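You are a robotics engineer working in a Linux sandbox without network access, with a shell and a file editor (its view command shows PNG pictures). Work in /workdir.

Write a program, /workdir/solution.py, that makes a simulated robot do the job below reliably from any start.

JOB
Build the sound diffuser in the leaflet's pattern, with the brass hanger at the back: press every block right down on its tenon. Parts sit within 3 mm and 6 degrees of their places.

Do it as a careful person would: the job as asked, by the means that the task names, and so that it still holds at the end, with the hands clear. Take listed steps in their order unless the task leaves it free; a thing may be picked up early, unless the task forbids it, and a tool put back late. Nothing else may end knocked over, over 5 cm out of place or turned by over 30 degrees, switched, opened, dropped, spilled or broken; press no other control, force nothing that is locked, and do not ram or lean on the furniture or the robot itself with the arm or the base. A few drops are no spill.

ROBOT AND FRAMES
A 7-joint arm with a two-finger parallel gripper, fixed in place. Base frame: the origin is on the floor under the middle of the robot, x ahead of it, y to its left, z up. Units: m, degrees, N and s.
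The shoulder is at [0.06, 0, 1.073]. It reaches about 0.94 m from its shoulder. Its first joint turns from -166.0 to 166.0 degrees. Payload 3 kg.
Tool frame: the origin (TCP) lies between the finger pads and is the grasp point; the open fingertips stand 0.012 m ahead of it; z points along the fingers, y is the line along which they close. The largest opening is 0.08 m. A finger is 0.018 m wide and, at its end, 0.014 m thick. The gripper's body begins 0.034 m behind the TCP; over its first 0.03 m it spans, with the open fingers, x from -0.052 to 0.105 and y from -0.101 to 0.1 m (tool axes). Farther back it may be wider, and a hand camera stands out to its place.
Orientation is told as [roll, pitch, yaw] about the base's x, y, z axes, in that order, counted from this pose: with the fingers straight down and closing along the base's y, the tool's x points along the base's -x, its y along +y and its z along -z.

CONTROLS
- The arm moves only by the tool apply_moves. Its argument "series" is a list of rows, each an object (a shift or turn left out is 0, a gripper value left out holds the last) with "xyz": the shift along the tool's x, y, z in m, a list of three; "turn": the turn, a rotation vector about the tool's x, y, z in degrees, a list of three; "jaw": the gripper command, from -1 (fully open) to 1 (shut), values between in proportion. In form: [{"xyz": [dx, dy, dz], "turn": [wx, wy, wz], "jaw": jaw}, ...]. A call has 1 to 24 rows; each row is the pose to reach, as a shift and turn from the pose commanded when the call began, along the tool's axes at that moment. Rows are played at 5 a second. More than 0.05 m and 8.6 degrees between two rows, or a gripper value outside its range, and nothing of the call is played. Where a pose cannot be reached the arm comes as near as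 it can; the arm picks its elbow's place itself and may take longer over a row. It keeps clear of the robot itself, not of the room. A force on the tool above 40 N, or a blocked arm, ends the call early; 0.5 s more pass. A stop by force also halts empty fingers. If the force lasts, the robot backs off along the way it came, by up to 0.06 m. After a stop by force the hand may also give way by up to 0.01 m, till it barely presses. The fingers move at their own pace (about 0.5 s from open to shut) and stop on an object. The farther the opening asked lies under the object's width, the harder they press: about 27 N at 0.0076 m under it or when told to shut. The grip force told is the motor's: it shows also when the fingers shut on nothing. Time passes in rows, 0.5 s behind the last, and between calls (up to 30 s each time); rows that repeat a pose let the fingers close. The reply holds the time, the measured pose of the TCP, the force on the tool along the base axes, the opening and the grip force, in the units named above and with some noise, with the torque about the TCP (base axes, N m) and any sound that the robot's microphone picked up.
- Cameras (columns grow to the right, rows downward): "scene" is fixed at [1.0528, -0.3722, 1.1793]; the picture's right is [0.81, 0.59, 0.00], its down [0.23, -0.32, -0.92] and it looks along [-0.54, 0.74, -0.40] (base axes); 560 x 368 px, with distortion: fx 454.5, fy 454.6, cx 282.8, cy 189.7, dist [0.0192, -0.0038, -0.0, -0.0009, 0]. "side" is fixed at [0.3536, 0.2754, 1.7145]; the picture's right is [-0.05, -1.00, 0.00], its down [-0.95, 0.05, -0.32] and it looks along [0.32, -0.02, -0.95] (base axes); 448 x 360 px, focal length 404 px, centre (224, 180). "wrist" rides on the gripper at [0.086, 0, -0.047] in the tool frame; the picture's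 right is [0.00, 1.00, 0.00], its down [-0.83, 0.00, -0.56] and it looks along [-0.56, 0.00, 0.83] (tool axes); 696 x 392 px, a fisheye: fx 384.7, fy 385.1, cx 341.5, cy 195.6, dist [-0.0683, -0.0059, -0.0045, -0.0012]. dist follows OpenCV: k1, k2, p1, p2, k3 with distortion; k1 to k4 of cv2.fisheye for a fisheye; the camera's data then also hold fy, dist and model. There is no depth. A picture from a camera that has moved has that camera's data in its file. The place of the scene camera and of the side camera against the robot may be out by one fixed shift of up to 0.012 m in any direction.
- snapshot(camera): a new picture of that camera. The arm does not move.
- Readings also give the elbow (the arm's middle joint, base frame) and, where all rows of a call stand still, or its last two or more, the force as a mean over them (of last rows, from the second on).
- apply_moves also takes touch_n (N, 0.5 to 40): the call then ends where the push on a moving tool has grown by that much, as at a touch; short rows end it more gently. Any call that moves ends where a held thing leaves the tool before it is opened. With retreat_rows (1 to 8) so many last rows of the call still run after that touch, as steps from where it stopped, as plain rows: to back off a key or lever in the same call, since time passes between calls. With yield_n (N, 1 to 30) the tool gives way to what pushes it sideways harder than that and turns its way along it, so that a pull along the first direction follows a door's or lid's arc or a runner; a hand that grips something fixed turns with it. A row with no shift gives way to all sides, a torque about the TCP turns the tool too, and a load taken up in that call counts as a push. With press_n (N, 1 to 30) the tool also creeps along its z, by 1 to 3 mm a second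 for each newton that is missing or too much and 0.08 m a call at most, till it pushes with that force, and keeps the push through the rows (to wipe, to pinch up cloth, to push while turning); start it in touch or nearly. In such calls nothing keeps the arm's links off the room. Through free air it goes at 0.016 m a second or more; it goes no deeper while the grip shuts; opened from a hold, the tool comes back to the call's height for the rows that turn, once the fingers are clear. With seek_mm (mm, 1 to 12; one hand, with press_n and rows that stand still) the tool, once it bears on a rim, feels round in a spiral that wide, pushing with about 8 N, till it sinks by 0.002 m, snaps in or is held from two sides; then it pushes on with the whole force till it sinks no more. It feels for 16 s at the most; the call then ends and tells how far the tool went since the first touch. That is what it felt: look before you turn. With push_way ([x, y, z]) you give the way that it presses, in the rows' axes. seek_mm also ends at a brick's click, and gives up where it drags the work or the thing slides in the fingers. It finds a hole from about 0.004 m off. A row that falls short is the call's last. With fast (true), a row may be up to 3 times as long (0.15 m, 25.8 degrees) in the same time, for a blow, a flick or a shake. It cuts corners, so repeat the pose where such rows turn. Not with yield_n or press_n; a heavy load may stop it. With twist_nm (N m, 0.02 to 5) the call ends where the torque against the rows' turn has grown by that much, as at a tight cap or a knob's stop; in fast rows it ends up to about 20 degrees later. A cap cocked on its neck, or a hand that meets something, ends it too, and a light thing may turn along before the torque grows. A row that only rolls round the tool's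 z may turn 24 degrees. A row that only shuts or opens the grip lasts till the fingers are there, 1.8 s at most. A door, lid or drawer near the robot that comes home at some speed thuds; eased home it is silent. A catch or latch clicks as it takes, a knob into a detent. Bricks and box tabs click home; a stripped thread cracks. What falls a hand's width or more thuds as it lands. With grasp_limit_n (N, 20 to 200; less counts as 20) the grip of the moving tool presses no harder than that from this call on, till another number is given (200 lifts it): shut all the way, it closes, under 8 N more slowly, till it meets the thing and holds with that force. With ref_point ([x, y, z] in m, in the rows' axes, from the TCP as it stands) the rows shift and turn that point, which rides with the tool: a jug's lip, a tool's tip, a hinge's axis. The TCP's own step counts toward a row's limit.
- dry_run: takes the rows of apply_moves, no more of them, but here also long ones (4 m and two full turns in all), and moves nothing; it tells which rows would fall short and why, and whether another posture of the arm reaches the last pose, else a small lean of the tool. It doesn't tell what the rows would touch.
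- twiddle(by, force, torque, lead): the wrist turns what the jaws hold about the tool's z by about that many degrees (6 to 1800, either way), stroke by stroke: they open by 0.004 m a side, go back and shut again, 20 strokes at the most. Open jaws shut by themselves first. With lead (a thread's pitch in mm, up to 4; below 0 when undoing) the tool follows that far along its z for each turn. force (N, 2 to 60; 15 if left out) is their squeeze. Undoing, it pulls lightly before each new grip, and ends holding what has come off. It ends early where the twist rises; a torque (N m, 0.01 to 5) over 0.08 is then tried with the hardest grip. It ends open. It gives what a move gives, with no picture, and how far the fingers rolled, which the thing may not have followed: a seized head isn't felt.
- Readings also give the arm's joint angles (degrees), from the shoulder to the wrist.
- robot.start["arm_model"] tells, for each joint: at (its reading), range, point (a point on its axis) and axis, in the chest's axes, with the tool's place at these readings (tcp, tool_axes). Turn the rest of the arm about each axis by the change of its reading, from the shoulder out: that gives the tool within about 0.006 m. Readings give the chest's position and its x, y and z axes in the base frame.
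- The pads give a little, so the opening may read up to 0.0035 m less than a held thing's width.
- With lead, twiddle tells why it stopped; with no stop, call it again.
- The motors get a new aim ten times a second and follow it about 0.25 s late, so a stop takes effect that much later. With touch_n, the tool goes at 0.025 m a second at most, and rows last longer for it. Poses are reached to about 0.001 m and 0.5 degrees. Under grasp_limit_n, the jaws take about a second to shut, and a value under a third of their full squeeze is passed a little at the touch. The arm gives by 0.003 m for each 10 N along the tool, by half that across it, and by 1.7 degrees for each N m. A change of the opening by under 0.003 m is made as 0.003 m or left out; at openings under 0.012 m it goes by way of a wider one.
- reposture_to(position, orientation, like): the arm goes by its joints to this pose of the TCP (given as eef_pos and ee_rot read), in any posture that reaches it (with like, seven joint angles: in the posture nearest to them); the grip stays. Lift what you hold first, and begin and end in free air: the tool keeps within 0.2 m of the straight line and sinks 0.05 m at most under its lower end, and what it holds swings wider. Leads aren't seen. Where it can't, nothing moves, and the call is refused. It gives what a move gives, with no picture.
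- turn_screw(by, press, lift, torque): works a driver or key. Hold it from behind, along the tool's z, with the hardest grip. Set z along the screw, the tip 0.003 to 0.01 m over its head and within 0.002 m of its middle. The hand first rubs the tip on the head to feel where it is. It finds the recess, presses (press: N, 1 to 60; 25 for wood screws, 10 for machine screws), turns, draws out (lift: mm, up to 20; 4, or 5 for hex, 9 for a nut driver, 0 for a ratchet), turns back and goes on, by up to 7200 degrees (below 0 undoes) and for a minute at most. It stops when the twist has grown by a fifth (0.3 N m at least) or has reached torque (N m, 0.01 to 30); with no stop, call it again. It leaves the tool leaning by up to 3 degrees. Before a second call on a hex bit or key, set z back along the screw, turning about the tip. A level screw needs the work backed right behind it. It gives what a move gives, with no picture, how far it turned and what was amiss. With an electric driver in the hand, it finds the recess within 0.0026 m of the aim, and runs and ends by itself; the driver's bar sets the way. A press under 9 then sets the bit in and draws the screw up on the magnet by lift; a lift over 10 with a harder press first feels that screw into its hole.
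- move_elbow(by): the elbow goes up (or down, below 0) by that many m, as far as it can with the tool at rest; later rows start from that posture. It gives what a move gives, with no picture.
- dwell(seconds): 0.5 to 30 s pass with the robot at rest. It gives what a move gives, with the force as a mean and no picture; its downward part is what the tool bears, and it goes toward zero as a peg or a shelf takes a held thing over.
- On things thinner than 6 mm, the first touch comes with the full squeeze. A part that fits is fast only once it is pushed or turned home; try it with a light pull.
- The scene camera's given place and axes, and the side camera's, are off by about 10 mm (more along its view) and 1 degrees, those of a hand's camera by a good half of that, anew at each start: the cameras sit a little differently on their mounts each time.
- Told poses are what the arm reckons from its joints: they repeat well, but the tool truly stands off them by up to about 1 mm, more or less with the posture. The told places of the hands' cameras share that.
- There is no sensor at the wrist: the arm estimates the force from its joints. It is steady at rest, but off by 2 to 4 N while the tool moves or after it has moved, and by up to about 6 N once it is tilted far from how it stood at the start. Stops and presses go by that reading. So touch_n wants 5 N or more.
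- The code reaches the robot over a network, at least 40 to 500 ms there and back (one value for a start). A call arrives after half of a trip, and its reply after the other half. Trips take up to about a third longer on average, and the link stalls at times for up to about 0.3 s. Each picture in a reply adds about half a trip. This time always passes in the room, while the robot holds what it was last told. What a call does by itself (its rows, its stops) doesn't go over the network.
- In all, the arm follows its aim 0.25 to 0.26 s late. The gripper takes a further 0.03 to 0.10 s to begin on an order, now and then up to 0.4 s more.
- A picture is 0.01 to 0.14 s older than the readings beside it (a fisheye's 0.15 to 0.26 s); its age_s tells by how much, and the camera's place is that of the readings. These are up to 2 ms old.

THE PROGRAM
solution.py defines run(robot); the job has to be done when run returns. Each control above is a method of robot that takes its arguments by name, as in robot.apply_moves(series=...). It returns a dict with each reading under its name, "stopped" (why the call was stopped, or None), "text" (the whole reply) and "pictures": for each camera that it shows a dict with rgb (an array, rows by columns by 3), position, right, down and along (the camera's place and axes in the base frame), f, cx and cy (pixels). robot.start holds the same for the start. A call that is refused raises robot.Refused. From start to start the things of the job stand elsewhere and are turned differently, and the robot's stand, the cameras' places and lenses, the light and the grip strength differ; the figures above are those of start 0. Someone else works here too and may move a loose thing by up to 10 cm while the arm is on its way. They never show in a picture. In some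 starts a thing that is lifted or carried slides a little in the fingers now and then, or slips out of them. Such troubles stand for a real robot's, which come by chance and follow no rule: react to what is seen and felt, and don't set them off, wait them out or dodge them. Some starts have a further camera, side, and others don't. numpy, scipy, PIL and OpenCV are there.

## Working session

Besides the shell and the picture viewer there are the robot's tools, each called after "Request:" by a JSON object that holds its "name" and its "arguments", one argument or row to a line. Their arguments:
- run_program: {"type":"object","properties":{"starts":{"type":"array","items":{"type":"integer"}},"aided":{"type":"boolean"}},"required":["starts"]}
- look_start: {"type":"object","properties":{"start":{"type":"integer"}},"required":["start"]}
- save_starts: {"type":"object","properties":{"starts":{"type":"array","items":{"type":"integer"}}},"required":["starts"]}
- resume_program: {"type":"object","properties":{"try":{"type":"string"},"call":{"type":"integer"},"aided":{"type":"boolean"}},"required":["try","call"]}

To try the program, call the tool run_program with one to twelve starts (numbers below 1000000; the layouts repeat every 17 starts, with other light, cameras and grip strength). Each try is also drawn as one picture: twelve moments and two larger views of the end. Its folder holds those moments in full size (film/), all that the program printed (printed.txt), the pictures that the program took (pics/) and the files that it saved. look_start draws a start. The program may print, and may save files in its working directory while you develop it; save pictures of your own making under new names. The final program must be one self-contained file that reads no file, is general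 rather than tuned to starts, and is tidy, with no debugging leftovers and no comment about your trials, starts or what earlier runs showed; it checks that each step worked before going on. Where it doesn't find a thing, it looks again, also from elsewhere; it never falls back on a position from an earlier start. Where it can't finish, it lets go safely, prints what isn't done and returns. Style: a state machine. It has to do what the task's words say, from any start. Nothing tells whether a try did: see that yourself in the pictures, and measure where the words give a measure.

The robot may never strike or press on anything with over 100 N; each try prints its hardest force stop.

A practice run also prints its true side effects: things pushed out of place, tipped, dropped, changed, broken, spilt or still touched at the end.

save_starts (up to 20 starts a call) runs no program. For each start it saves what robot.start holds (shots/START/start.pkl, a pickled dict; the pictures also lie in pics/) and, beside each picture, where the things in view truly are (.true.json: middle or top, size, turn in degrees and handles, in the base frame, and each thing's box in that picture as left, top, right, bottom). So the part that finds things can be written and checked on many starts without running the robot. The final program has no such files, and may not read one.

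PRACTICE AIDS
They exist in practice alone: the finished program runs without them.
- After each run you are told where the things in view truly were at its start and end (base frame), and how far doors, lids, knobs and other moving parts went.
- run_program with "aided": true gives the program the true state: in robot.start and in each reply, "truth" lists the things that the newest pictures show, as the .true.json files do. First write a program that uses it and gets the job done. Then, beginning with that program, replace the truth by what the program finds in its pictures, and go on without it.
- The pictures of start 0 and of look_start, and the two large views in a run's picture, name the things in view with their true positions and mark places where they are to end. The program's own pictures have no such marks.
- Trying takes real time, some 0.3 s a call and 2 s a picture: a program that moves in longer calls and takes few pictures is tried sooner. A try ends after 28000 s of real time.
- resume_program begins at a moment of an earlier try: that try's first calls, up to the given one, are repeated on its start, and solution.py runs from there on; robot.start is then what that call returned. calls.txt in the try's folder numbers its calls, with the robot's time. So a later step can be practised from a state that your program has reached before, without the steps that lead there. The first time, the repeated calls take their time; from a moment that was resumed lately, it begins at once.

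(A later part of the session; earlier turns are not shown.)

```bash
cd /workdir; cat p4.py p5.py
```

```text
# ---------------------------------------------------------------------------------------------
# The blocks
# ---------------------------------------------------------------------------------------------

def outline_of(others, count=9):
    """Gives the edges_of function for a block among other boxes."""
    def edges_of(block, view):
        points, directions, outline = box_edges(block, view, count, BEVEL)
        seen = view.sees(points, others, 0.001)
        return points[seen], directions[seen], np.where(outline, 1.0, 0.6)[seen]
    return edges_of


def facing_points(box, view, count=4):
    """Points spread over the box's faces that look towards the view."""
    eye = box.to_local(view.eye.origin)
    spots = lattice(*[np.linspace(-0.75, 0.75, count)] * 2)
    faces = [np.insert(spots, k, np.sign(eye[k]), 1) for k in range(3)
             if abs(eye[k]) - box.half[k] > 0.2 * np.linalg.norm(eye)]
    return box.to_world(np.vstack(faces + [np.empty((0, 3))]) * box.half)


def colour_share(block, views, others):
    """The share of the block's visible face points that show its colour, and how many are visible."""
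    met = total = 0
    for view in views:
        points = facing_points(block, view)
        points = points[view.sees(points, others, 0.002)]
        met += looks_like(view.tints(points), block.colour).sum()
        total += len(points)
    return met / max(total, 1), total


def evidence(block, views, others):
    """How well the pictures bear a block out, from 0 to 1."""
    edges, count = support(block, outline_of(others), views)
    return edges * colour_share(block, views, others)[0] ** 2 * count / (count + 6)


def directed_edges(rgb):
    """Each pixel's edge as a complex number: its clarity, at twice the angle of its normal."""
    slope = (cv2.Sobel(rgb, -1, 1, 0) + 1j * cv2.Sobel(rgb, -1, 0, 1)) / (4 * rgb.mean(-1, keepdims=True) + 100)
    doubled = (slope ** 2).mean(-1)
    return doubled / (np.abs(doubled) + 0.1 ** 2)


def level_picture(views, points, others):
    """What the views agree on at a level grid of points: each colour's share, and directed edges."""
    count = np.full(points.shape[:2], 0.7, np.float32)
    shares = {colour: np.zeros_like(count) for colour in HEIGHTS}
    edges = np.zeros(count.shape, np.complex64)
    for view in views:
        seen = cv2.erode(np.uint8(view.sees(points, others, 0.001)), None) > 0
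        rgb = view.sample(view.project(points))
        tints = tint(rgb[seen]) - view.camera.cast
        for colour, share in shares.items():
            share[seen] += looks_like(tints, colour)
        edges += seen * directed_edges(rgb)
        count += seen
    return {colour: share / count for colour, share in shares.items()}, edges / count


def propose_level(views, base, colours, others):
    """Rough poses, the likeliest first, of blocks that stand or lie on the mat or the table."""
    cell = 0.003
    us, vs = (np.arange(low, high, cell) for low, high in WORK_AREA)
    offsets = np.arange(-21, 22) * cell
    lying = turn([0, 90, 0])
    pictures, found = {}, []
    for colour, rest in itertools.product(colours, (np.eye(3), lying)):
        half = np.abs(rest @ Block.of(colour, np.zeros(3), rest).half)
        level = round(2 * half[2] - BASE_THICKNESS - MAT_THICKNESS / 4, 3)
        points = plan_points(base, us, vs, level)
        if level not in pictures:
            pictures[level] = level_picture(views, points, others)
        shares, edges = pictures[level]
        headings = np.arange(0, 180 if rest is lying else 90, 7.5)
        scores = []
        for heading in headings:
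            c, s = towards(heading)[:2]
            out = np.abs([c * offsets + s * offsets[:, None], c * offsets[:, None] - s * offsets]) - half[:2, None, None]
            sides = np.float32(np.exp(-(out / cell) ** 2) * (out[::-1] < -cell))
            inside = np.float32(out.max(0) < -cell)
            across = np.real(edges * np.exp(-2j * np.radians(heading))).astype(np.float32)
            first, second = (cv2.filter2D(np.maximum(sign * across, 0), -1, side / side.sum())
                             for sign, side in zip((1, -1), sides))
            scores.append(np.sqrt(np.abs(first * second)) * cv2.filter2D(shares[colour], -1, inside / inside.sum()))
        best, choice = np.max(scores, 0), np.argmax(scores, 0)
        for index in zip(*np.nonzero((best == cv2.dilate(best, np.ones((9, 9)))) & (best > 0.08))):
            axes = base.axes @ turn(UP * headings[choice[index]]) @ rest
            found.append((best[index], Block.of(colour, points[index] - UP * half[2], axes)))
    return [block for _, block in sorted(found, key=lambda entry: -entry[0])]


class Clues:
    """Where one view shows a colour, and edges of it, that the known things don't account for."""
    SIDES = np.array([np.insert(signs, k, 0) for k in range(3) for signs in lattice((-1, 1), (-1, 1))])
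    WIRES = SIDES[:, None] + (SIDES == 0)[:, None] * np.array([[-0.8], [-0.27], [0.27], [0.8]])

    def __init__(self, view, colour, ground, others):
        self.view = view
        alike = [box for box in others if getattr(box, "colour", None) == colour] + [ground.table] * (colour == "cream")
        rays = view.all_rays()[::2, ::2]
        depths = view.depths(rays, others, 0.001)
        beyond = ground.edge_distance(view.eye.origin + rays * depths[..., None]) < 0.005
        expected = cv2.dilate(np.uint8(beyond | (view.depths(rays, alike, 0.001) <= depths)), None)
        depths[[0, -1]] = depths[:, [0, -1]] = 0
        depths, expected = (cv2.resize(np.float32(part), view.size, interpolation=cv2.INTER_NEAREST)
                            for part in (depths, expected))
        shown = cv2.dilate(np.uint8(looks_like(tint(view.image) - view.camera.cast, colour)), np.ones((5, 5)))
        edges = directed_edges(view.image) * shown
        maps = np.float32(np.dstack([np.where(shown, 1 - 0.9 * expected, -1.5), edges.real, edges.imag]))
        self.maps = np.dstack([cv2.GaussianBlur(maps, (0, 0), 1.6), depths])

    def at(self, points):
        """The points' pixels, and the vote for the colour and the edge at each. Hidden points have neither."""
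        pixels = self.view.project(points)
        values = self.view.sample(pixels, self.maps)
        values *= (values[..., 3] > np.linalg.norm(points - self.view.eye.origin, axis=-1) - 0.006)[..., None]
        return pixels, values[..., 0], values[..., 1] + 1j * values[..., 2]

    def merit(self, half, origins, axes):
        """How well a box, in each of many poses, keeps within the colour and follows its edges."""
        points = (self.WIRES * half).reshape(-1, 3) @ axes.swapaxes(1, 2) + origins[:, None]
        pixels, votes, edges = self.at(points.reshape((-1,) + self.WIRES.shape))
        eye = np.einsum("mi,mij->mj", self.view.eye.origin - origins, axes)
        facing = (eye[:, None] * self.SIDES > half).any(-1)
        along = (pixels[:, :, -1] - pixels[:, :, 0]) @ [1, 1j] + 1e-9
        followed = np.maximum(-np.real(edges * (along.conj() / along)[..., None]), 0) * facing[..., None]
        return (votes + 10 * followed).mean((1, 2))


def poses_near(place, colour, clues):
    """A few different poses near a place in which a block would fit the clues best."""
    generator = np.random.default_rng(len(clues))
    half = Block.of(colour, place, np.eye(3)).half
    clues = sorted(clues, key=lambda clue: -abs(clue.at(place[None])[1][0]))[:7]
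    origins = place + generator.normal(0, 0.012, (4000, 3))
    axes = Rotation.from_quat(generator.normal(size=(4000, 4))).as_matrix()
    merits = sum(clue.merit(half, origins, axes) for clue in clues)
    for keep, tries, shift in ((300, 12, 0.007), (200, 16, 0.005), (120, 24, 0.003), (60, 40, 0.0015)):
        best = np.repeat(np.argsort(-merits)[:keep], tries)
        noise = generator.normal(0, shift, (2, len(best), 3))
        noise[:, ::tries] = 0
        origins, axes = origins[best] + noise[0], Rotation.from_rotvec(noise[1] / 0.04).as_matrix() @ axes[best]
        merits = sum(clue.merit(half, origins, axes) for clue in clues)
        best = np.arange(keep) * tries + merits.reshape(keep, tries).argmax(1)
        origins, axes, merits = origins[best], axes[best], merits[best]
    found = []
    for k in np.argsort(-merits):
        block = Block.of(colour, origins[k], axes[k])
        if not any(other.contains(block.corners(), 0.004).all() for other in found):
            found.append(block)
    return found[:6]


def propose_awry(views, colour, ground, others):
    """Rough poses of blocks that may rest anyhow, at the places where the most views show the colour."""
    clues = [Clues(view, colour, ground, others) for view in views]
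    ranges = [np.arange(low, high, 0.009) for low, high in WORK_AREA + ((-BASE_THICKNESS, 0.13),)]
    points = ground.frame.to_world(lattice(*ranges))
    votes = np.maximum(sum(clue.at(points)[1] for clue in clues), 0) * np.where(ground.edge_distance(points), 1, 0.5)
    votes = gaussian_filter(votes.reshape([len(part) for part in ranges]), 1.5, mode="constant").ravel()
    found = []
    for _ in range(3):
        place = points[votes.argmax()]
        votes[np.linalg.norm(points - place, axis=1) < 0.05] = 0
        found += poses_near(place, colour, clues)
    return found


def settle(block, views, others, shift=0.004, angle=5.0):
    """Fits a block to the views in all six ways."""
    return fit(block, outline_of(others), views, freedom_of(shift, shift, shift, angle, angle, angle))


def find_blocks(views, base, ground, known, fixtures):
    """The blocks that the views show besides the known ones, up to the kit's number of each colour.

    Those that don't rest level are found only once the ground is known.
    """
    found = []

    def lacking(colour):
        return sum(block.colour == colour for block in known + found) < GRID

    def is_new(block):
        return lacking(block.colour) and gaps([block], known + found + fixtures).min() > -0.006

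    for needed in (0.55, 0.45, 0.35):
        colours = list(filter(lacking, HEIGHTS))
        others = known + found + fixtures
        level = propose_level(views, base, colours, others)
        candidates = []
        for colour in colours:
            proposals = [block for block in level if block.colour == colour and is_new(block)][:8]
            for block in proposals + (propose_awry(views, colour, ground, others) if ground else []):
                block = settle(block, views, others)
                candidates.append((evidence(block, views, others), block))
        for score, block in sorted(candidates, key=lambda entry: -entry[0]):
            if score > needed and is_new(block):
                found.append(block)
    for block in found:
        others = [other for other in known + found + fixtures if other is not block]
        rivals = [block.axes] + [np.roll(block.axes, k, 1) for k in (1, 2) if block.colour == "teal"]
        rivals = [settle(replace(block, axes=axes), views, others, 0.005, 3.0) for axes in rivals]
        block.move_to(max(rivals, key=lambda rival: evidence(rival, views, others)))
        block.axes = block.axes @ turn([180 * (block.axes[2, 2] < 0), 0, 0])
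    return found


def mortise_mark(block, end, views, others):
    """How much darker than its rim an end face is in the middle; None if no view shows it well."""
    spots = lattice(*[np.linspace(-0.016, 0.016, 17)] * 2)
    points = block.to_world(np.c_[spots, np.full(len(spots), end * block.half[2])])
    facing = [(unit(view.eye.origin - points.mean(0)) @ block.axes[:, 2] * end, view) for view in views]
    facing = [(cosine, view) for cosine, view in facing
              if cosine > 0.45 and np.linalg.norm(view.eye.origin - points[0]) < 0.6 * cosine
              and view.sees(points, others, 0.001).all()]
    if not facing:
        return None
    lightness = max(facing, key=lambda entry: entry[0])[1].tints(points)[:, 2]
    terms = np.c_[np.ones(len(spots)), spots]
    ring = np.abs(spots).max(1)
    rim, middle = ring > MORTISE_WIDTH / 2 + 0.002, ring < MORTISE_WIDTH / 2
    trend = terms @ np.linalg.lstsq(terms[rim], lightness[rim], rcond=None)[0]
    return np.percentile((trend - lightness)[middle], 85)


def read_ends(block, views, others):
    """Finds out, if the views show it, which end has the mortise. Tells whether the block was turned round."""
    marks = {end: mortise_mark(block, end, views, others) for end in (-1, 1)}
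    tops = {-end if mark > 0.18 else end for end, mark in marks.items() if mark is not None and not 0.12 < mark <= 0.18}
    if block.ends_known or len(tops) != 1:
        return False
    block.ends_known = True
    if tops == {-1}:
        block.axes = block.axes @ turn([180, 0, 0])
    return tops == {-1}


def fit_in_hand(held, view, others):
    """Where the held block sits in the tool frame, given where it last sat; None if it isn't seen there."""
    def refitted(slide_x, slide_z, pitch):
        block = held.carried_by(view.tool @ Pose(np.array([slide_x, 0, slide_z]), turn([0, pitch, 0])))
        freedom = freedom_of(0.004, 0.001, 0.005, 0.7, 6.0, 0.7, view.tool.axes, block.origin - view.tool.origin)
        block = fit(block, outline_of(others, 16), [view], freedom)
        share, count = support(block, outline_of(others, 16), [view])
        return share * count / (count + 10) - 3 * np.hypot(slide_x, slide_z) - abs(pitch) / 400, block

    slides = np.arange(0, 0.036, 0.007)
    for starts in (np.outer(-slides, view.tool.axes[2, [0, 2]].tolist() + [0]),
                   lattice(slides[:5] - 0.014, slides - 0.007, (0, -10, 10, -20, 20, -32, 32))):
        score, block = max((refitted(*start) for start in starts), key=lambda entry: entry[0])
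        if score > 0.55:
            break
    return block.carried_by(view.tool.inverse()) if score > 0.3 else None


# ---------------------------------------------------------------------------------------------
# The leaflet and the bench
# ---------------------------------------------------------------------------------------------

def mean_picture(views, points, others):
    """The median tint that the views show at a grid of points; nan where fewer than two see it."""
    tints = np.array([np.where(view.sees(points, others, 0.004)[..., None], view.tints(points), np.nan)
                      for view in views])
    count = np.isfinite(tints[..., :1]).sum(0)
    middle = np.take_along_axis(np.sort(tints, 0), (count // 2)[None], 0)[0]
    return np.where(count >= 2, middle, np.nan)


def print_detail(view):
    """The picture's light and dark marks where they lie on paper, and 0 elsewhere."""
    tints = tint(view.image) - view.camera.cast
    clear = view.sees(view.eye.origin + view.all_rays(), view.hand, 0.006)
    paper = cv2.morphologyEx(np.uint8(looks_like(tints, "paper")), cv2.MORPH_OPEN, np.ones((5, 5)))
    paper = cv2.morphologyEx(paper, cv2.MORPH_CLOSE, np.ones((75, 75))) * clear
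    fine, coarse = (cv2.GaussianBlur(tints[..., 2], (0, 0), blur) for blur in (2.5, 10))
    return np.float32((fine - coarse) * paper)


def find_leaflet(views, base):
    """The leaflet with its stand, as a box whose y runs up the card and whose z faces the reader, or None.

    The card lies in that plane behind the base on which the views' prints agree.
    """
    details = sorted(((view, print_detail(view)) for view in views), key=lambda entry: -np.abs(entry[1]).sum())[:5]

    def plane(x):
        return base @ Pose(np.array([0, x[0] / 1000, -BASE_THICKNESS - MAT_THICKNESS]),
                           turn(UP * x[1]) @ turn([x[2], 0, 0]))

    def discord(x, step):
        points = plan_points(plane(x), np.arange(-0.3, 0.3, step), np.arange(0.005, 0.18, step))
        marks = np.array([view.sample(view.project(points), detail) for view, detail in details])
        energy = (marks ** 2).sum(0)
        return (energy - marks.sum(0) ** 2).sum() / ((energy * ((marks != 0).sum(0) - 1)).sum() + 0.001 / step ** 2)

    rough = min(lattice(range(120, 300, 7), range(-20, 21, 4), range(40, 81, 8)), key=lambda x: discord(x, 0.013))
    fine = minimize(discord, rough, (0.005,), "Nelder-Mead",
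                    options={"initial_simplex": rough + 4 * np.eye(4, 3), "xatol": 0.1})
    if fine.fun > -0.6:
        return None
    card, xs = plane(fine.x), np.arange(-0.5, 0.5, 0.004)
    paper = looks_like(mean_picture(views, plan_points(card, xs, np.arange(0.004, 0.1, 0.004)), []), "paper")
    xs = xs[paper.mean(0) > 0.5]
    if len(xs) < 2:
        return None
    return box_between((xs[0] - 0.005, -0.01, -0.15), (xs[-1] + 0.005, 0.75 * np.ptp(xs), 0.003), card)


def read_pattern(views, leaflet, others):
    """The colour of each cell in the leaflet's square picture of the finished diffuser, or None."""
    step = 0.0015
    half_x, half_y, half_z = leaflet.half
    tints = mean_picture(views, plan_points(leaflet, np.arange(-half_x, half_x, step),
                                            np.arange(half_y, -half_y, -step), half_z - 0.003), others)
    paper = looks_like(tints, "paper")
    coloured = np.uint8(np.isfinite(tints[..., 0]) & ~paper)
    solid = cv2.morphologyEx(cv2.morphologyEx(coloured, cv2.MORPH_OPEN, np.ones((3, 3))), cv2.MORPH_CLOSE, np.ones((3, 3)))
    solid = cv2.morphologyEx(solid, cv2.MORPH_OPEN, np.ones((17, 17)))
    for left, top, width, height, area in cv2.connectedComponentsWithStats(solid)[2][1:]:
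        if area < 0.9 * width * height or abs(width - height) > 0.12 * width:
            continue
        pattern = {}
        for cell in itertools.product(range(GRID), repeat=2):
            middle = [top, left] + (0.5 + (np.array(cell) - (GRID - 1) / 2) * PITCH / BASE_WIDTH) * [height, width]
            row, column = middle.astype(int)
            patch = tints[row - 2:row + 3, column - 2:column + 3]
            pattern.update({cell: colour for colour in HEIGHTS if looks_like(patch, colour).mean() > 0.7})
        tab_on_top = coloured[top - 3, left + width // 2 - 3:left + width // 2 + 4].mean() > 0.5
        if tab_on_top and all(list(pattern.values()).count(colour) == GRID for colour in HEIGHTS):
            return pattern
    return None


class Ground:
    """The mat, and the bare table around it, where a block can be put down."""
    CELL = 0.004

    def __init__(self, views, base, others):
        self.frame = base
        self.us, self.vs = (np.arange(low, high, self.CELL) for low, high in WORK_AREA)
        points = plan_points(base, self.us, self.vs, -BASE_THICKNESS)
        green = np.uint8(looks_like(mean_picture(views, points, others), "mat"))
        green = cv2.morphologyEx(green, cv2.MORPH_OPEN, np.ones((3, 3))) > 0
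        middle, size, heading = cv2.minAreaRect(np.float32(points[green][:, :2]))
        self.mat_top = points[0, 0, 2]
        self.table_top = self.mat_top - MAT_THICKNESS
        self.mat = Box(np.r_[middle, self.table_top], turn(UP * heading), np.r_[np.array(size) / 2, MAT_THICKNESS])
        self.table = Box(np.r_[middle, self.table_top - 0.05], base.axes, np.array([1.0, 1.0, 0.05]))
        tints = mean_picture(views, points - UP * MAT_THICKNESS, others)
        wood, on_mat = looks_like(tints, "cream"), self.mat.contains(points, 0.012)
        lit = wood & (tints[..., 2] > np.median(tints[wood][:, 2]) - 0.22)
        parts = cv2.connectedComponents(cv2.morphologyEx(np.uint8(lit | on_mat), cv2.MORPH_OPEN, np.ones((7, 7))))[1]
        outline = cv2.convexHull(cv2.findNonZero(np.uint8(parts == np.median(parts[on_mat]))))
        table = cv2.fillConvexPoly(np.zeros(parts.shape, np.uint8), outline, 1)
        firm = cv2.morphologyEx(table * (wood | on_mat | np.isnan(tints[..., 0])), cv2.MORPH_CLOSE, np.ones((3, 3)))
        self.to_edge = cv2.distanceTransform(np.pad(firm, 1), cv2.DIST_L2, 3)[1:-1, 1:-1] * self.CELL

    def edge_distance(self, points):
        """How far the points lie inside the firm and bare ground."""
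        u, v, _ = np.moveaxis(self.frame.to_local(points), -1, 0)
        return self.to_edge[np.searchsorted(self.vs[:-1], v), np.searchsorted(self.us[:-1], u)]

    def rest(self, block):
        """The level block set down at its place, or None where it wouldn't stand firm."""
        corners = block.corners()
        if self.edge_distance(corners).min() < 0.016:
            return None
        block = block.raised(self.mat_top + block.rise() - block.origin[2])
        if (np.abs(self.mat.to_local(corners))[:, :2] < self.mat.half[:2] - 0.002).all():
            return block
        block = block.raised(-MAT_THICKNESS)
        return block if gaps([block], [self.mat])[0, 0] > 0.007 else None
```

```bash
cd /workdir; cat p6.py
```

```text
# ---------------------------------------------------------------------------------------------
# Planning
# ---------------------------------------------------------------------------------------------

GRIP_DEPTHS = (0.025, 0.018, 0.009)  # of the TCP under the block's top
GRIP_PITCHES = (0, -12, 12, -25, 25, -35, 35, -45, 45, -55, 55)


class Purpose(Enum):
    MOUNT = auto()    # onto a tenon
    PREPARE = auto()  # to where, or into the pose in which, it can be taken on from
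    PARK = auto()     # out of the hand's way


@dataclass(eq=False)
class Move:
    """One trip of a block in the hand."""
    block: Block
    grip: Pose              # the tool in the block's frame
    width: float            # between the pads
    up: np.ndarray          # the direction in the tool frame that is to point up at the end
    purpose: Purpose
    cost: float
    keep_clear: tuple = ()  # boxes that the block must not be put into
    setbacks: int = 0

    @property
    def tool(self):
        return self.block @ self.grip

    @property
    def opening(self):
        return self.width + 0.012

    def held(self):
        return self.block.placed(self.grip.inverse())


@functools.lru_cache(None)
def level_moves(colour, vertical, flipped):
    """The moves of a block that rests with one of its axes vertical. Deep grips cost less, as they hold better."""
    block = Block.of(colour, np.zeros(3), turn([180 * flipped, 0, 0]) @ np.roll(np.eye(3), 2 - vertical, 0))
    top = block.half[vertical]
    deepest = min(GRIP_DEPTHS[0], 2 * top - FINGERTIP - 0.005)
    carrying, useful = [], []
    for along, side, pitch in itertools.product({0, 1, 2} - {vertical}, (-1, 1), GRIP_PITCHES):
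        across = 3 - along - vertical
        forward, reach, width = block.axes[:, along] * side, block.half[along], 2 * block.half[across]
        axes, leaning = tool_axes(heading_of(forward), pitch), np.sign(pitch) * forward

        def add(moves, offset, depth, up, purpose, cost):
            tool = Pose(UP * (top - min(depth, deepest)) + forward * offset, axes)
            floor = Box(-up * (0.5 + np.abs(up @ block.axes) @ block.half), block.axes, np.full(3, 0.5))
            if width < 0.06 and gaps(body_boxes(tool), [block, floor.grown(0.004)]).min() > 0:
                moves.append(Move(block, block.inverse() @ tool, width, up @ axes, purpose, cost + 0.5 * (across == 2)))

        for depth in {min(depth, deepest) for depth in GRIP_DEPTHS}:
            cost = 0.5 * (deepest - depth) / (deepest - GRIP_DEPTHS[-1])
            for offset in (0, reach - 0.02, 0.02 - reach) if reach > 0.025 else (0,):
                add(carrying, offset, depth, UP, Purpose.PREPARE, cost + abs(pitch) / 100 + 8 * abs(offset))
            if block.upright() and abs(pitch) < 15:
                add(useful, 0, depth, UP, Purpose.MOUNT, cost + abs(pitch) / 40)
        if abs(pitch) > 20 and leaning @ block.axes[:, 2] > block.axes[2, 2] + 0.5:
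            for depth, cost in ((0.017, 0.0), (0.011, 0.3), (0.005, 0.9)):
                add(useful, np.sign(pitch) * (reach - depth), depth, leaning, Purpose.PREPARE, cost + abs(abs(pitch) - 45) / 60)
    return carrying, useful


def moves_of(block):
    """All ways to take up a block, as moves that only carry it, and as those that get it on."""
    vertical = np.argmax(np.abs(block.axes[2]))
    return [[replace(move, block=block) for move in moves]
            for moves in level_moves(block.colour, vertical, block.axes[2, vertical] < 0)]


class Bench:
    """What is known about the work, and the moves that this allows."""
    LEAST_GAP = 0.003
    RISE = 0.15

    def __init__(self, chain, base):
        self.chain = chain
        self.base = base
        self.leaflet = box_between((-0.5, 0.22, -0.03), (0.5, 0.5, 0.28), base)
        self.stand = box_between(chain.shoulder - [0.2, 0.2, 1.0], chain.shoulder + [0.2, 0.2, 0])
        self.ground = None
        self.pattern = {}
        self.mounted = []
        self.loose = []
        self.chance = np.random.default_rng(0)  # varies the grip on a block that gave trouble

    # What stands where

    def seated(self, cell, base=None):
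        """The block of a cell where it belongs."""
        pose = cell_pose(base or self.base, cell).raised(HEIGHTS[self.pattern[cell]] / 2)
        return Block.of(self.pattern[cell], pose.origin, pose.axes)

    def assembly(self, base=None):
        return [base_box(base or self.base)] + [self.seated(cell, base) for cell in self.mounted]

    def tenons(self):
        half = TENON_WIDTH / 2
        return [box_between((-half, -half, 0), (half, half, TENON_HEIGHT), cell_pose(self.base, cell))
                for cell in self.pattern if cell not in self.mounted]

    def furniture(self):
        ground = [self.ground.mat, self.ground.table] if self.ground else []
        return [self.leaflet, self.stand, base_box(self.base)] + ground

    def fixtures(self):
        return self.furniture() + [self.seated(cell) for cell in self.mounted]

    def ceiling(self):
        """The space that a block might take up unbeknown."""
        (left, right), (front, back) = WORK_AREA
        return box_between((left, front, -0.05), (right, back, max(HEIGHTS.values()) - BASE_THICKNESS), self.base)

    def others(self, block):
        return [other for other in self.loose if other is not block]

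    def due_cells(self):
        """The free cells of the leaflet's current step."""
        for colour in HEIGHTS:
            cells = [cell for cell in self.pattern if self.pattern[cell] == colour and cell not in self.mounted]
            if cells:
                return cells
        return []

    def lacking(self):
        """The colours of which not all blocks are accounted for."""
        colours = [block.colour for block in self.loose] + [self.pattern[cell] for cell in self.mounted]
        return [colour for colour in HEIGHTS if colours.count(colour) < GRID]

    def refit_base(self, views, others):
        """Follows the base, which has some play in its stops."""
        def edges_of(base, view):
            boxes = self.assembly(base)
            found = [rim_edges(base, view, boxes[1:] + others)]
            for block in boxes[1:]:
                points, directions, _ = box_edges(block, view, 7, BEVEL)
                seen = view.sees(points, boxes + others, -0.0005) & (points[:, 2] > block.origin[2])
                found.append((points[seen], directions[seen], np.full(seen.sum(), 0.6)))
            return tuple(np.concatenate(part) for part in zip(*found))

        self.base = fit(self.base, edges_of, views, freedom_of(0.003, 0.003, yaw=1.2))
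        return support(self.base, edges_of, views)[0]

    # Where the hand can go

    def arm_boxes(self, tool, opening):
        """The hand and the forearm at a pose; None unless the arm reaches it, and comes from above."""
        joints = self.chain.posture(tool)
        if joints is None or self.chain.solve(tool.raised(0.1), joints, True) is None:
            return None
        return hand_boxes(tool, opening) + [self.chain.forearm(joints)]

    def obstruction(self, tool, opening, fixed, loose, load=(), least_gap=LEAST_GAP):
        """The loose blocks in the arm's way down to a pose, and a cost; None if moving them won't do."""
        rise = self.RISE * way_up(tool)
        if gaps(hand_boxes(tool, opening), fixed, rise).min() < least_gap:
            return None
        boxes = self.arm_boxes(tool, opening)
        if boxes is None or gaps(boxes[-1:], fixed, rise).min() < least_gap:
            return None
        room = gaps(boxes + list(load), loose, rise).min(0) if loose else np.zeros(0)
        blockers = [block for block, gap in zip(loose, room) if gap < least_gap]
        least = np.r_[room[room >= least_gap], gaps(boxes, fixed, rise).min()].min()
        return blockers, 1.1 * len(blockers) + 0.4 * max(0.0, 1 - least / 0.008)

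    def is_clear(self, tool, opening, obstacles, least_gap=LEAST_GAP):
        return self.obstruction(tool, opening, obstacles, [], (), least_gap) is not None

    def turning(self, tool, heading):
        """A small cost for turning the hand to a pose from a heading, and for twisting the wrist."""
        own = self.chain.split(tool)[0]
        return (abs(own - heading) + abs(own - self.chain.bearing(tool.origin))) / 2000

    def options(self, moves, heading):
        """The moves that only loose blocks obstruct, as (cost, move, those blocks), the cheapest first."""
        fixed, found = self.fixtures() + self.tenons(), []
        for move in moves:
            core = move.block.grown(-0.008)  # whatever is over it rests on the block
            verdict = self.obstruction(move.tool, move.opening, fixed, self.others(move.block), [core])
            if verdict:
                cost = move.cost + verdict[1] + self.turning(move.tool, heading)
                cost += move.block.setbacks * self.chance.uniform(0.2, 0.6)
                found.append((cost, move, verdict[0]))
        return sorted(found, key=lambda entry: entry[0])

    def mountings(self, held, heading, loose, least_gap=LEAST_GAP):
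        """The ways to mount a block held thus, as (cost, cell, seated block, blocks in the way)."""
        fixed, found = self.fixtures(), []
        for cell, quarter in itertools.product(self.due_cells(), (0, 90, 180, 270)):
            seated = self.seated(cell).moved(rotation=UP * quarter)
            tool = seated @ held.inverse()
            verdict = self.obstruction(tool, RELEASE_OPENING, fixed, loose, [seated], least_gap)
            if verdict:
                found.append((verdict[1] + self.turning(tool, heading), cell, seated, verdict[0]))
        return sorted(found, key=lambda entry: entry[0])

    def spots(self, block, others):
        """Places to put a block down, the roomiest first."""
        points = plan_points(self.base, *(np.arange(low, high, 0.01) for low, high in WORK_AREA)).reshape(-1, 3)
        radius, edge = self.chain.distance(points), self.ground.edge_distance(points)
        room = np.abs(self.base.to_local(points))[:, :2].max(1) - 1.5 * PITCH
        for other in others:
            local = other.to_local(np.c_[points[:, :2], np.full(len(points), other.origin[2])])
            room = np.minimum(room, np.linalg.norm(np.maximum(np.abs(local) - other.half, 0), axis=1) + BLOCK_WIDTH / 2)
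        off_rim = np.abs((np.abs(self.ground.mat.to_local(points)) - self.ground.mat.half)[:, :2].max(1))
        merit = (np.minimum(room, 0.15) + 0.9 * np.minimum(edge, 0.09) - 0.6 * np.maximum(np.abs(radius - 0.58) - 0.12, 0)
                 - 0.04 * np.linalg.norm(points - block.origin, axis=1))
        merit[(edge < 0.043) | (off_rim < 0.031) | (room < 0.06) | (np.abs(radius - 0.58) > 0.2)] = -np.inf
        while merit.max() > -np.inf:
            best = points[merit.argmax()]
            merit[np.linalg.norm(points - best, axis=1) < 0.025] = -np.inf
            yield best

    def can_get_on(self, block, solid, slack):
        """Whether the next step with a block could be taken at once, with a grip not much worse than the best."""
        useful = moves_of(block)[1]
        least = min(move.cost for move in useful)
        return any(self.is_clear(move.tool, move.opening, solid) for move in useful if move.cost < least + slack)

    def hemmed_in(self, block):
        """Whether the blocks that are mounted before this one would keep the hand from it."""
        solid = self.fixtures() + [self.seated(cell) for cell, colour in self.pattern.items()
                                   if HEIGHTS[colour] <= HEIGHTS[block.colour]]
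        return not any(self.is_clear(move.tool, move.opening, solid) for move in moves_of(block)[0])

    def is_awry(self, block):
        """Whether a block leans or rests on something else than the ground."""
        return np.linalg.norm(block.lean()) > 12 or block.origin[2] - block.rise() > self.ground.mat_top + 0.006

    def resting_place(self, move, held, least_gap=LEAST_GAP):
        """The block where a move can put it down, or None."""
        others = self.others(move.block)
        solid = self.fixtures() + self.tenons() + others
        standing = [self.leaflet] + self.assembly() + others + list(move.keep_clear)
        turned = held.carried_by(move.tool).moved(rotation=swing(move.tool.axes @ move.up, UP))
        level = turned.moved(rotation=turned.lean())
        square = heading_of(self.base.axes[:, 0]) - heading_of(level.axes[:, np.argmin(np.abs(level.axes[2]))])
        turns = sorted(wrap(square + np.arange(0, 360, 30)), key=abs)
        spots = list(itertools.islice(self.spots(move.block, others), 60))
        demands = ((0.008, 0.25, spots[:20]), (0.0, 0.25, spots), (0.0, 1.2, spots))
        for margin, slack, spot, angle in ((margin, slack, spot, angle) for margin, slack, some in demands
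                                           for spot in some for angle in turns):
            block = self.ground.rest(level.moved(spot - level.origin, UP * angle))
            if block is None or gaps([block], standing, self.RISE * UP).min() < 0.015:
                continue
            tool = block @ held.inverse()
            if (gaps(body_boxes(tool), solid, self.RISE * UP).min() > margin
                    and self.is_clear(tool, move.opening, solid, least_gap)
                    and (move.purpose is Purpose.PARK or self.can_get_on(block, solid, slack)) and not self.hemmed_in(block)):
                return block
        return None

    def clear_above(self, tool, boxes_at, obstacles):
        """The lowest pose above tool at which the boxes keep well clear of the obstacles."""
        while gaps(boxes_at(tool), obstacles).min() < 0.02:
            tool = tool.moved(0.01 * way_up(tool))
        return tool

    def route(self, start, end, joints, boxes_at, obstacles):
        """The waypoints of the lowest clear way up, across and down, or None."""
        middle = self.chain.shoulder + 0.55 * unit(((start.origin + end.origin) / 2 - self.chain.shoulder) * [1, 1, 0])
        lowest = max(self.clear_above(pose, boxes_at, obstacles).origin[2] for pose in (start, end))
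        detours = [[], [Pose(middle, tool_axes(self.chain.split(end)[0]))],
                   [Pose(middle, tool_axes(self.chain.split(pose)[0])) for pose in (start, end)]]
        for detour, level in itertools.product(detours, lowest + np.arange(0, 0.2, 0.02)):
            across = [pose.raised(level - pose.origin[2]) for pose in [start] + detour + [end]]
            if (all(gaps(boxes_at(pose), obstacles).min() > 0.016 for pose in self.chain.through(across, 0.025))
                    and self.chain.can_follow(self.chain.through([start] + across + [end]), joints)):
                return across + [end]
        return None

    def viewpoint(self, target, heading, slant, distance, clear_of=()):
        """A pose from which the camera looks at target about as asked, past the given boxes; or None."""
        obstacles = self.fixtures() + [self.ceiling()]
        changes = lattice((0, 8, 16, -8, -16), (0, -0.04, 0.04), (0, 15, -15, 30, -30))
        for more_slant, farther, turned in sorted(changes, key=lambda change: np.abs(change / [8, 0.04, 15]).sum()):
            axes = tool_axes(heading + turned, CAMERA_SLANT - 7 - slant - more_slant)
            back = turn(UP * (heading + turned)) @ turn([0, -slant - more_slant, 0]) @ UP * (distance + farther)
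            tool = Pose(target + back - axes @ CAMERA_PLACE, axes)
            sight = [Box(target + 0.03 * unit(back), np.eye(3), np.full(3, 0.014))]
            if (self.is_clear(tool.raised(-0.02), MAX_OPENING, obstacles)
                    and (not clear_of or gaps(sight, clear_of, back).min() > 0)):
                return tool
        return None

    # What to do next

    def next_move(self, heading):
        """A move that brings the leaflet's current step on, or None."""
        misplaced = [block for block in self.loose if self.is_awry(block) or self.hemmed_in(block)]
        move = self.clear_away(misplaced, (), heading, 2)
        if move:
            return move
        due = self.seated(self.due_cells()[0])
        held = due.placed(Pose(UP * (due.half[2] - GRIP_DEPTHS[-1]), FINGERS_DOWN).inverse())
        for _, _, seated, blockers in self.mountings(held, heading, self.loose):
            if not blockers:
                break
            move = self.clear_away(blockers, (seated, *hand_boxes(seated @ held.inverse(), MAX_OPENING)), heading, 1)
            if move:
                return move
        moves = []
        for block in self.loose:
            if block.colour == due.colour:
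                carrying, useful = moves_of(block)
                extra, least = 0 if block.upright() else 1, min(move.cost for move in useful)
                moves += [replace(move, cost=move.cost + extra + least + 1.2) for move in carrying]
                if block.ends_known or block.upright():
                    moves += [replace(move, cost=move.cost + extra) for move in useful]
        return self.first_possible(moves, heading, 2)

    def clear_away(self, blockers, keep_clear, heading, depth):
        moves = [replace(move, purpose=Purpose.PARK, keep_clear=keep_clear)
                 for block in blockers for move in moves_of(block)[0]]
        return self.first_possible(moves, heading, depth)

    def first_possible(self, moves, heading, depth):
        """The cheapest of the moves that can be made, or else a move that clears the way for one."""
        def mountable(move):
            return any(not blockers for *_, blockers in self.mountings(move.held(), heading, self.others(move.block)))

        options = ((move, blockers) for _, move, blockers in self.options(moves, heading)
                   if move.purpose is not Purpose.MOUNT or mountable(move))
        for move, blockers in itertools.islice(options, 6 + 7 * depth):
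            if blockers:
                way = move.keep_clear + tuple(self.arm_boxes(move.tool, move.opening))
                move = depth and self.clear_away(blockers, way, heading, depth - 1)
            elif move.purpose is not Purpose.MOUNT:
                move = self.resting_place(move, move.held()) and move
            if move:
                return move
        return None
```

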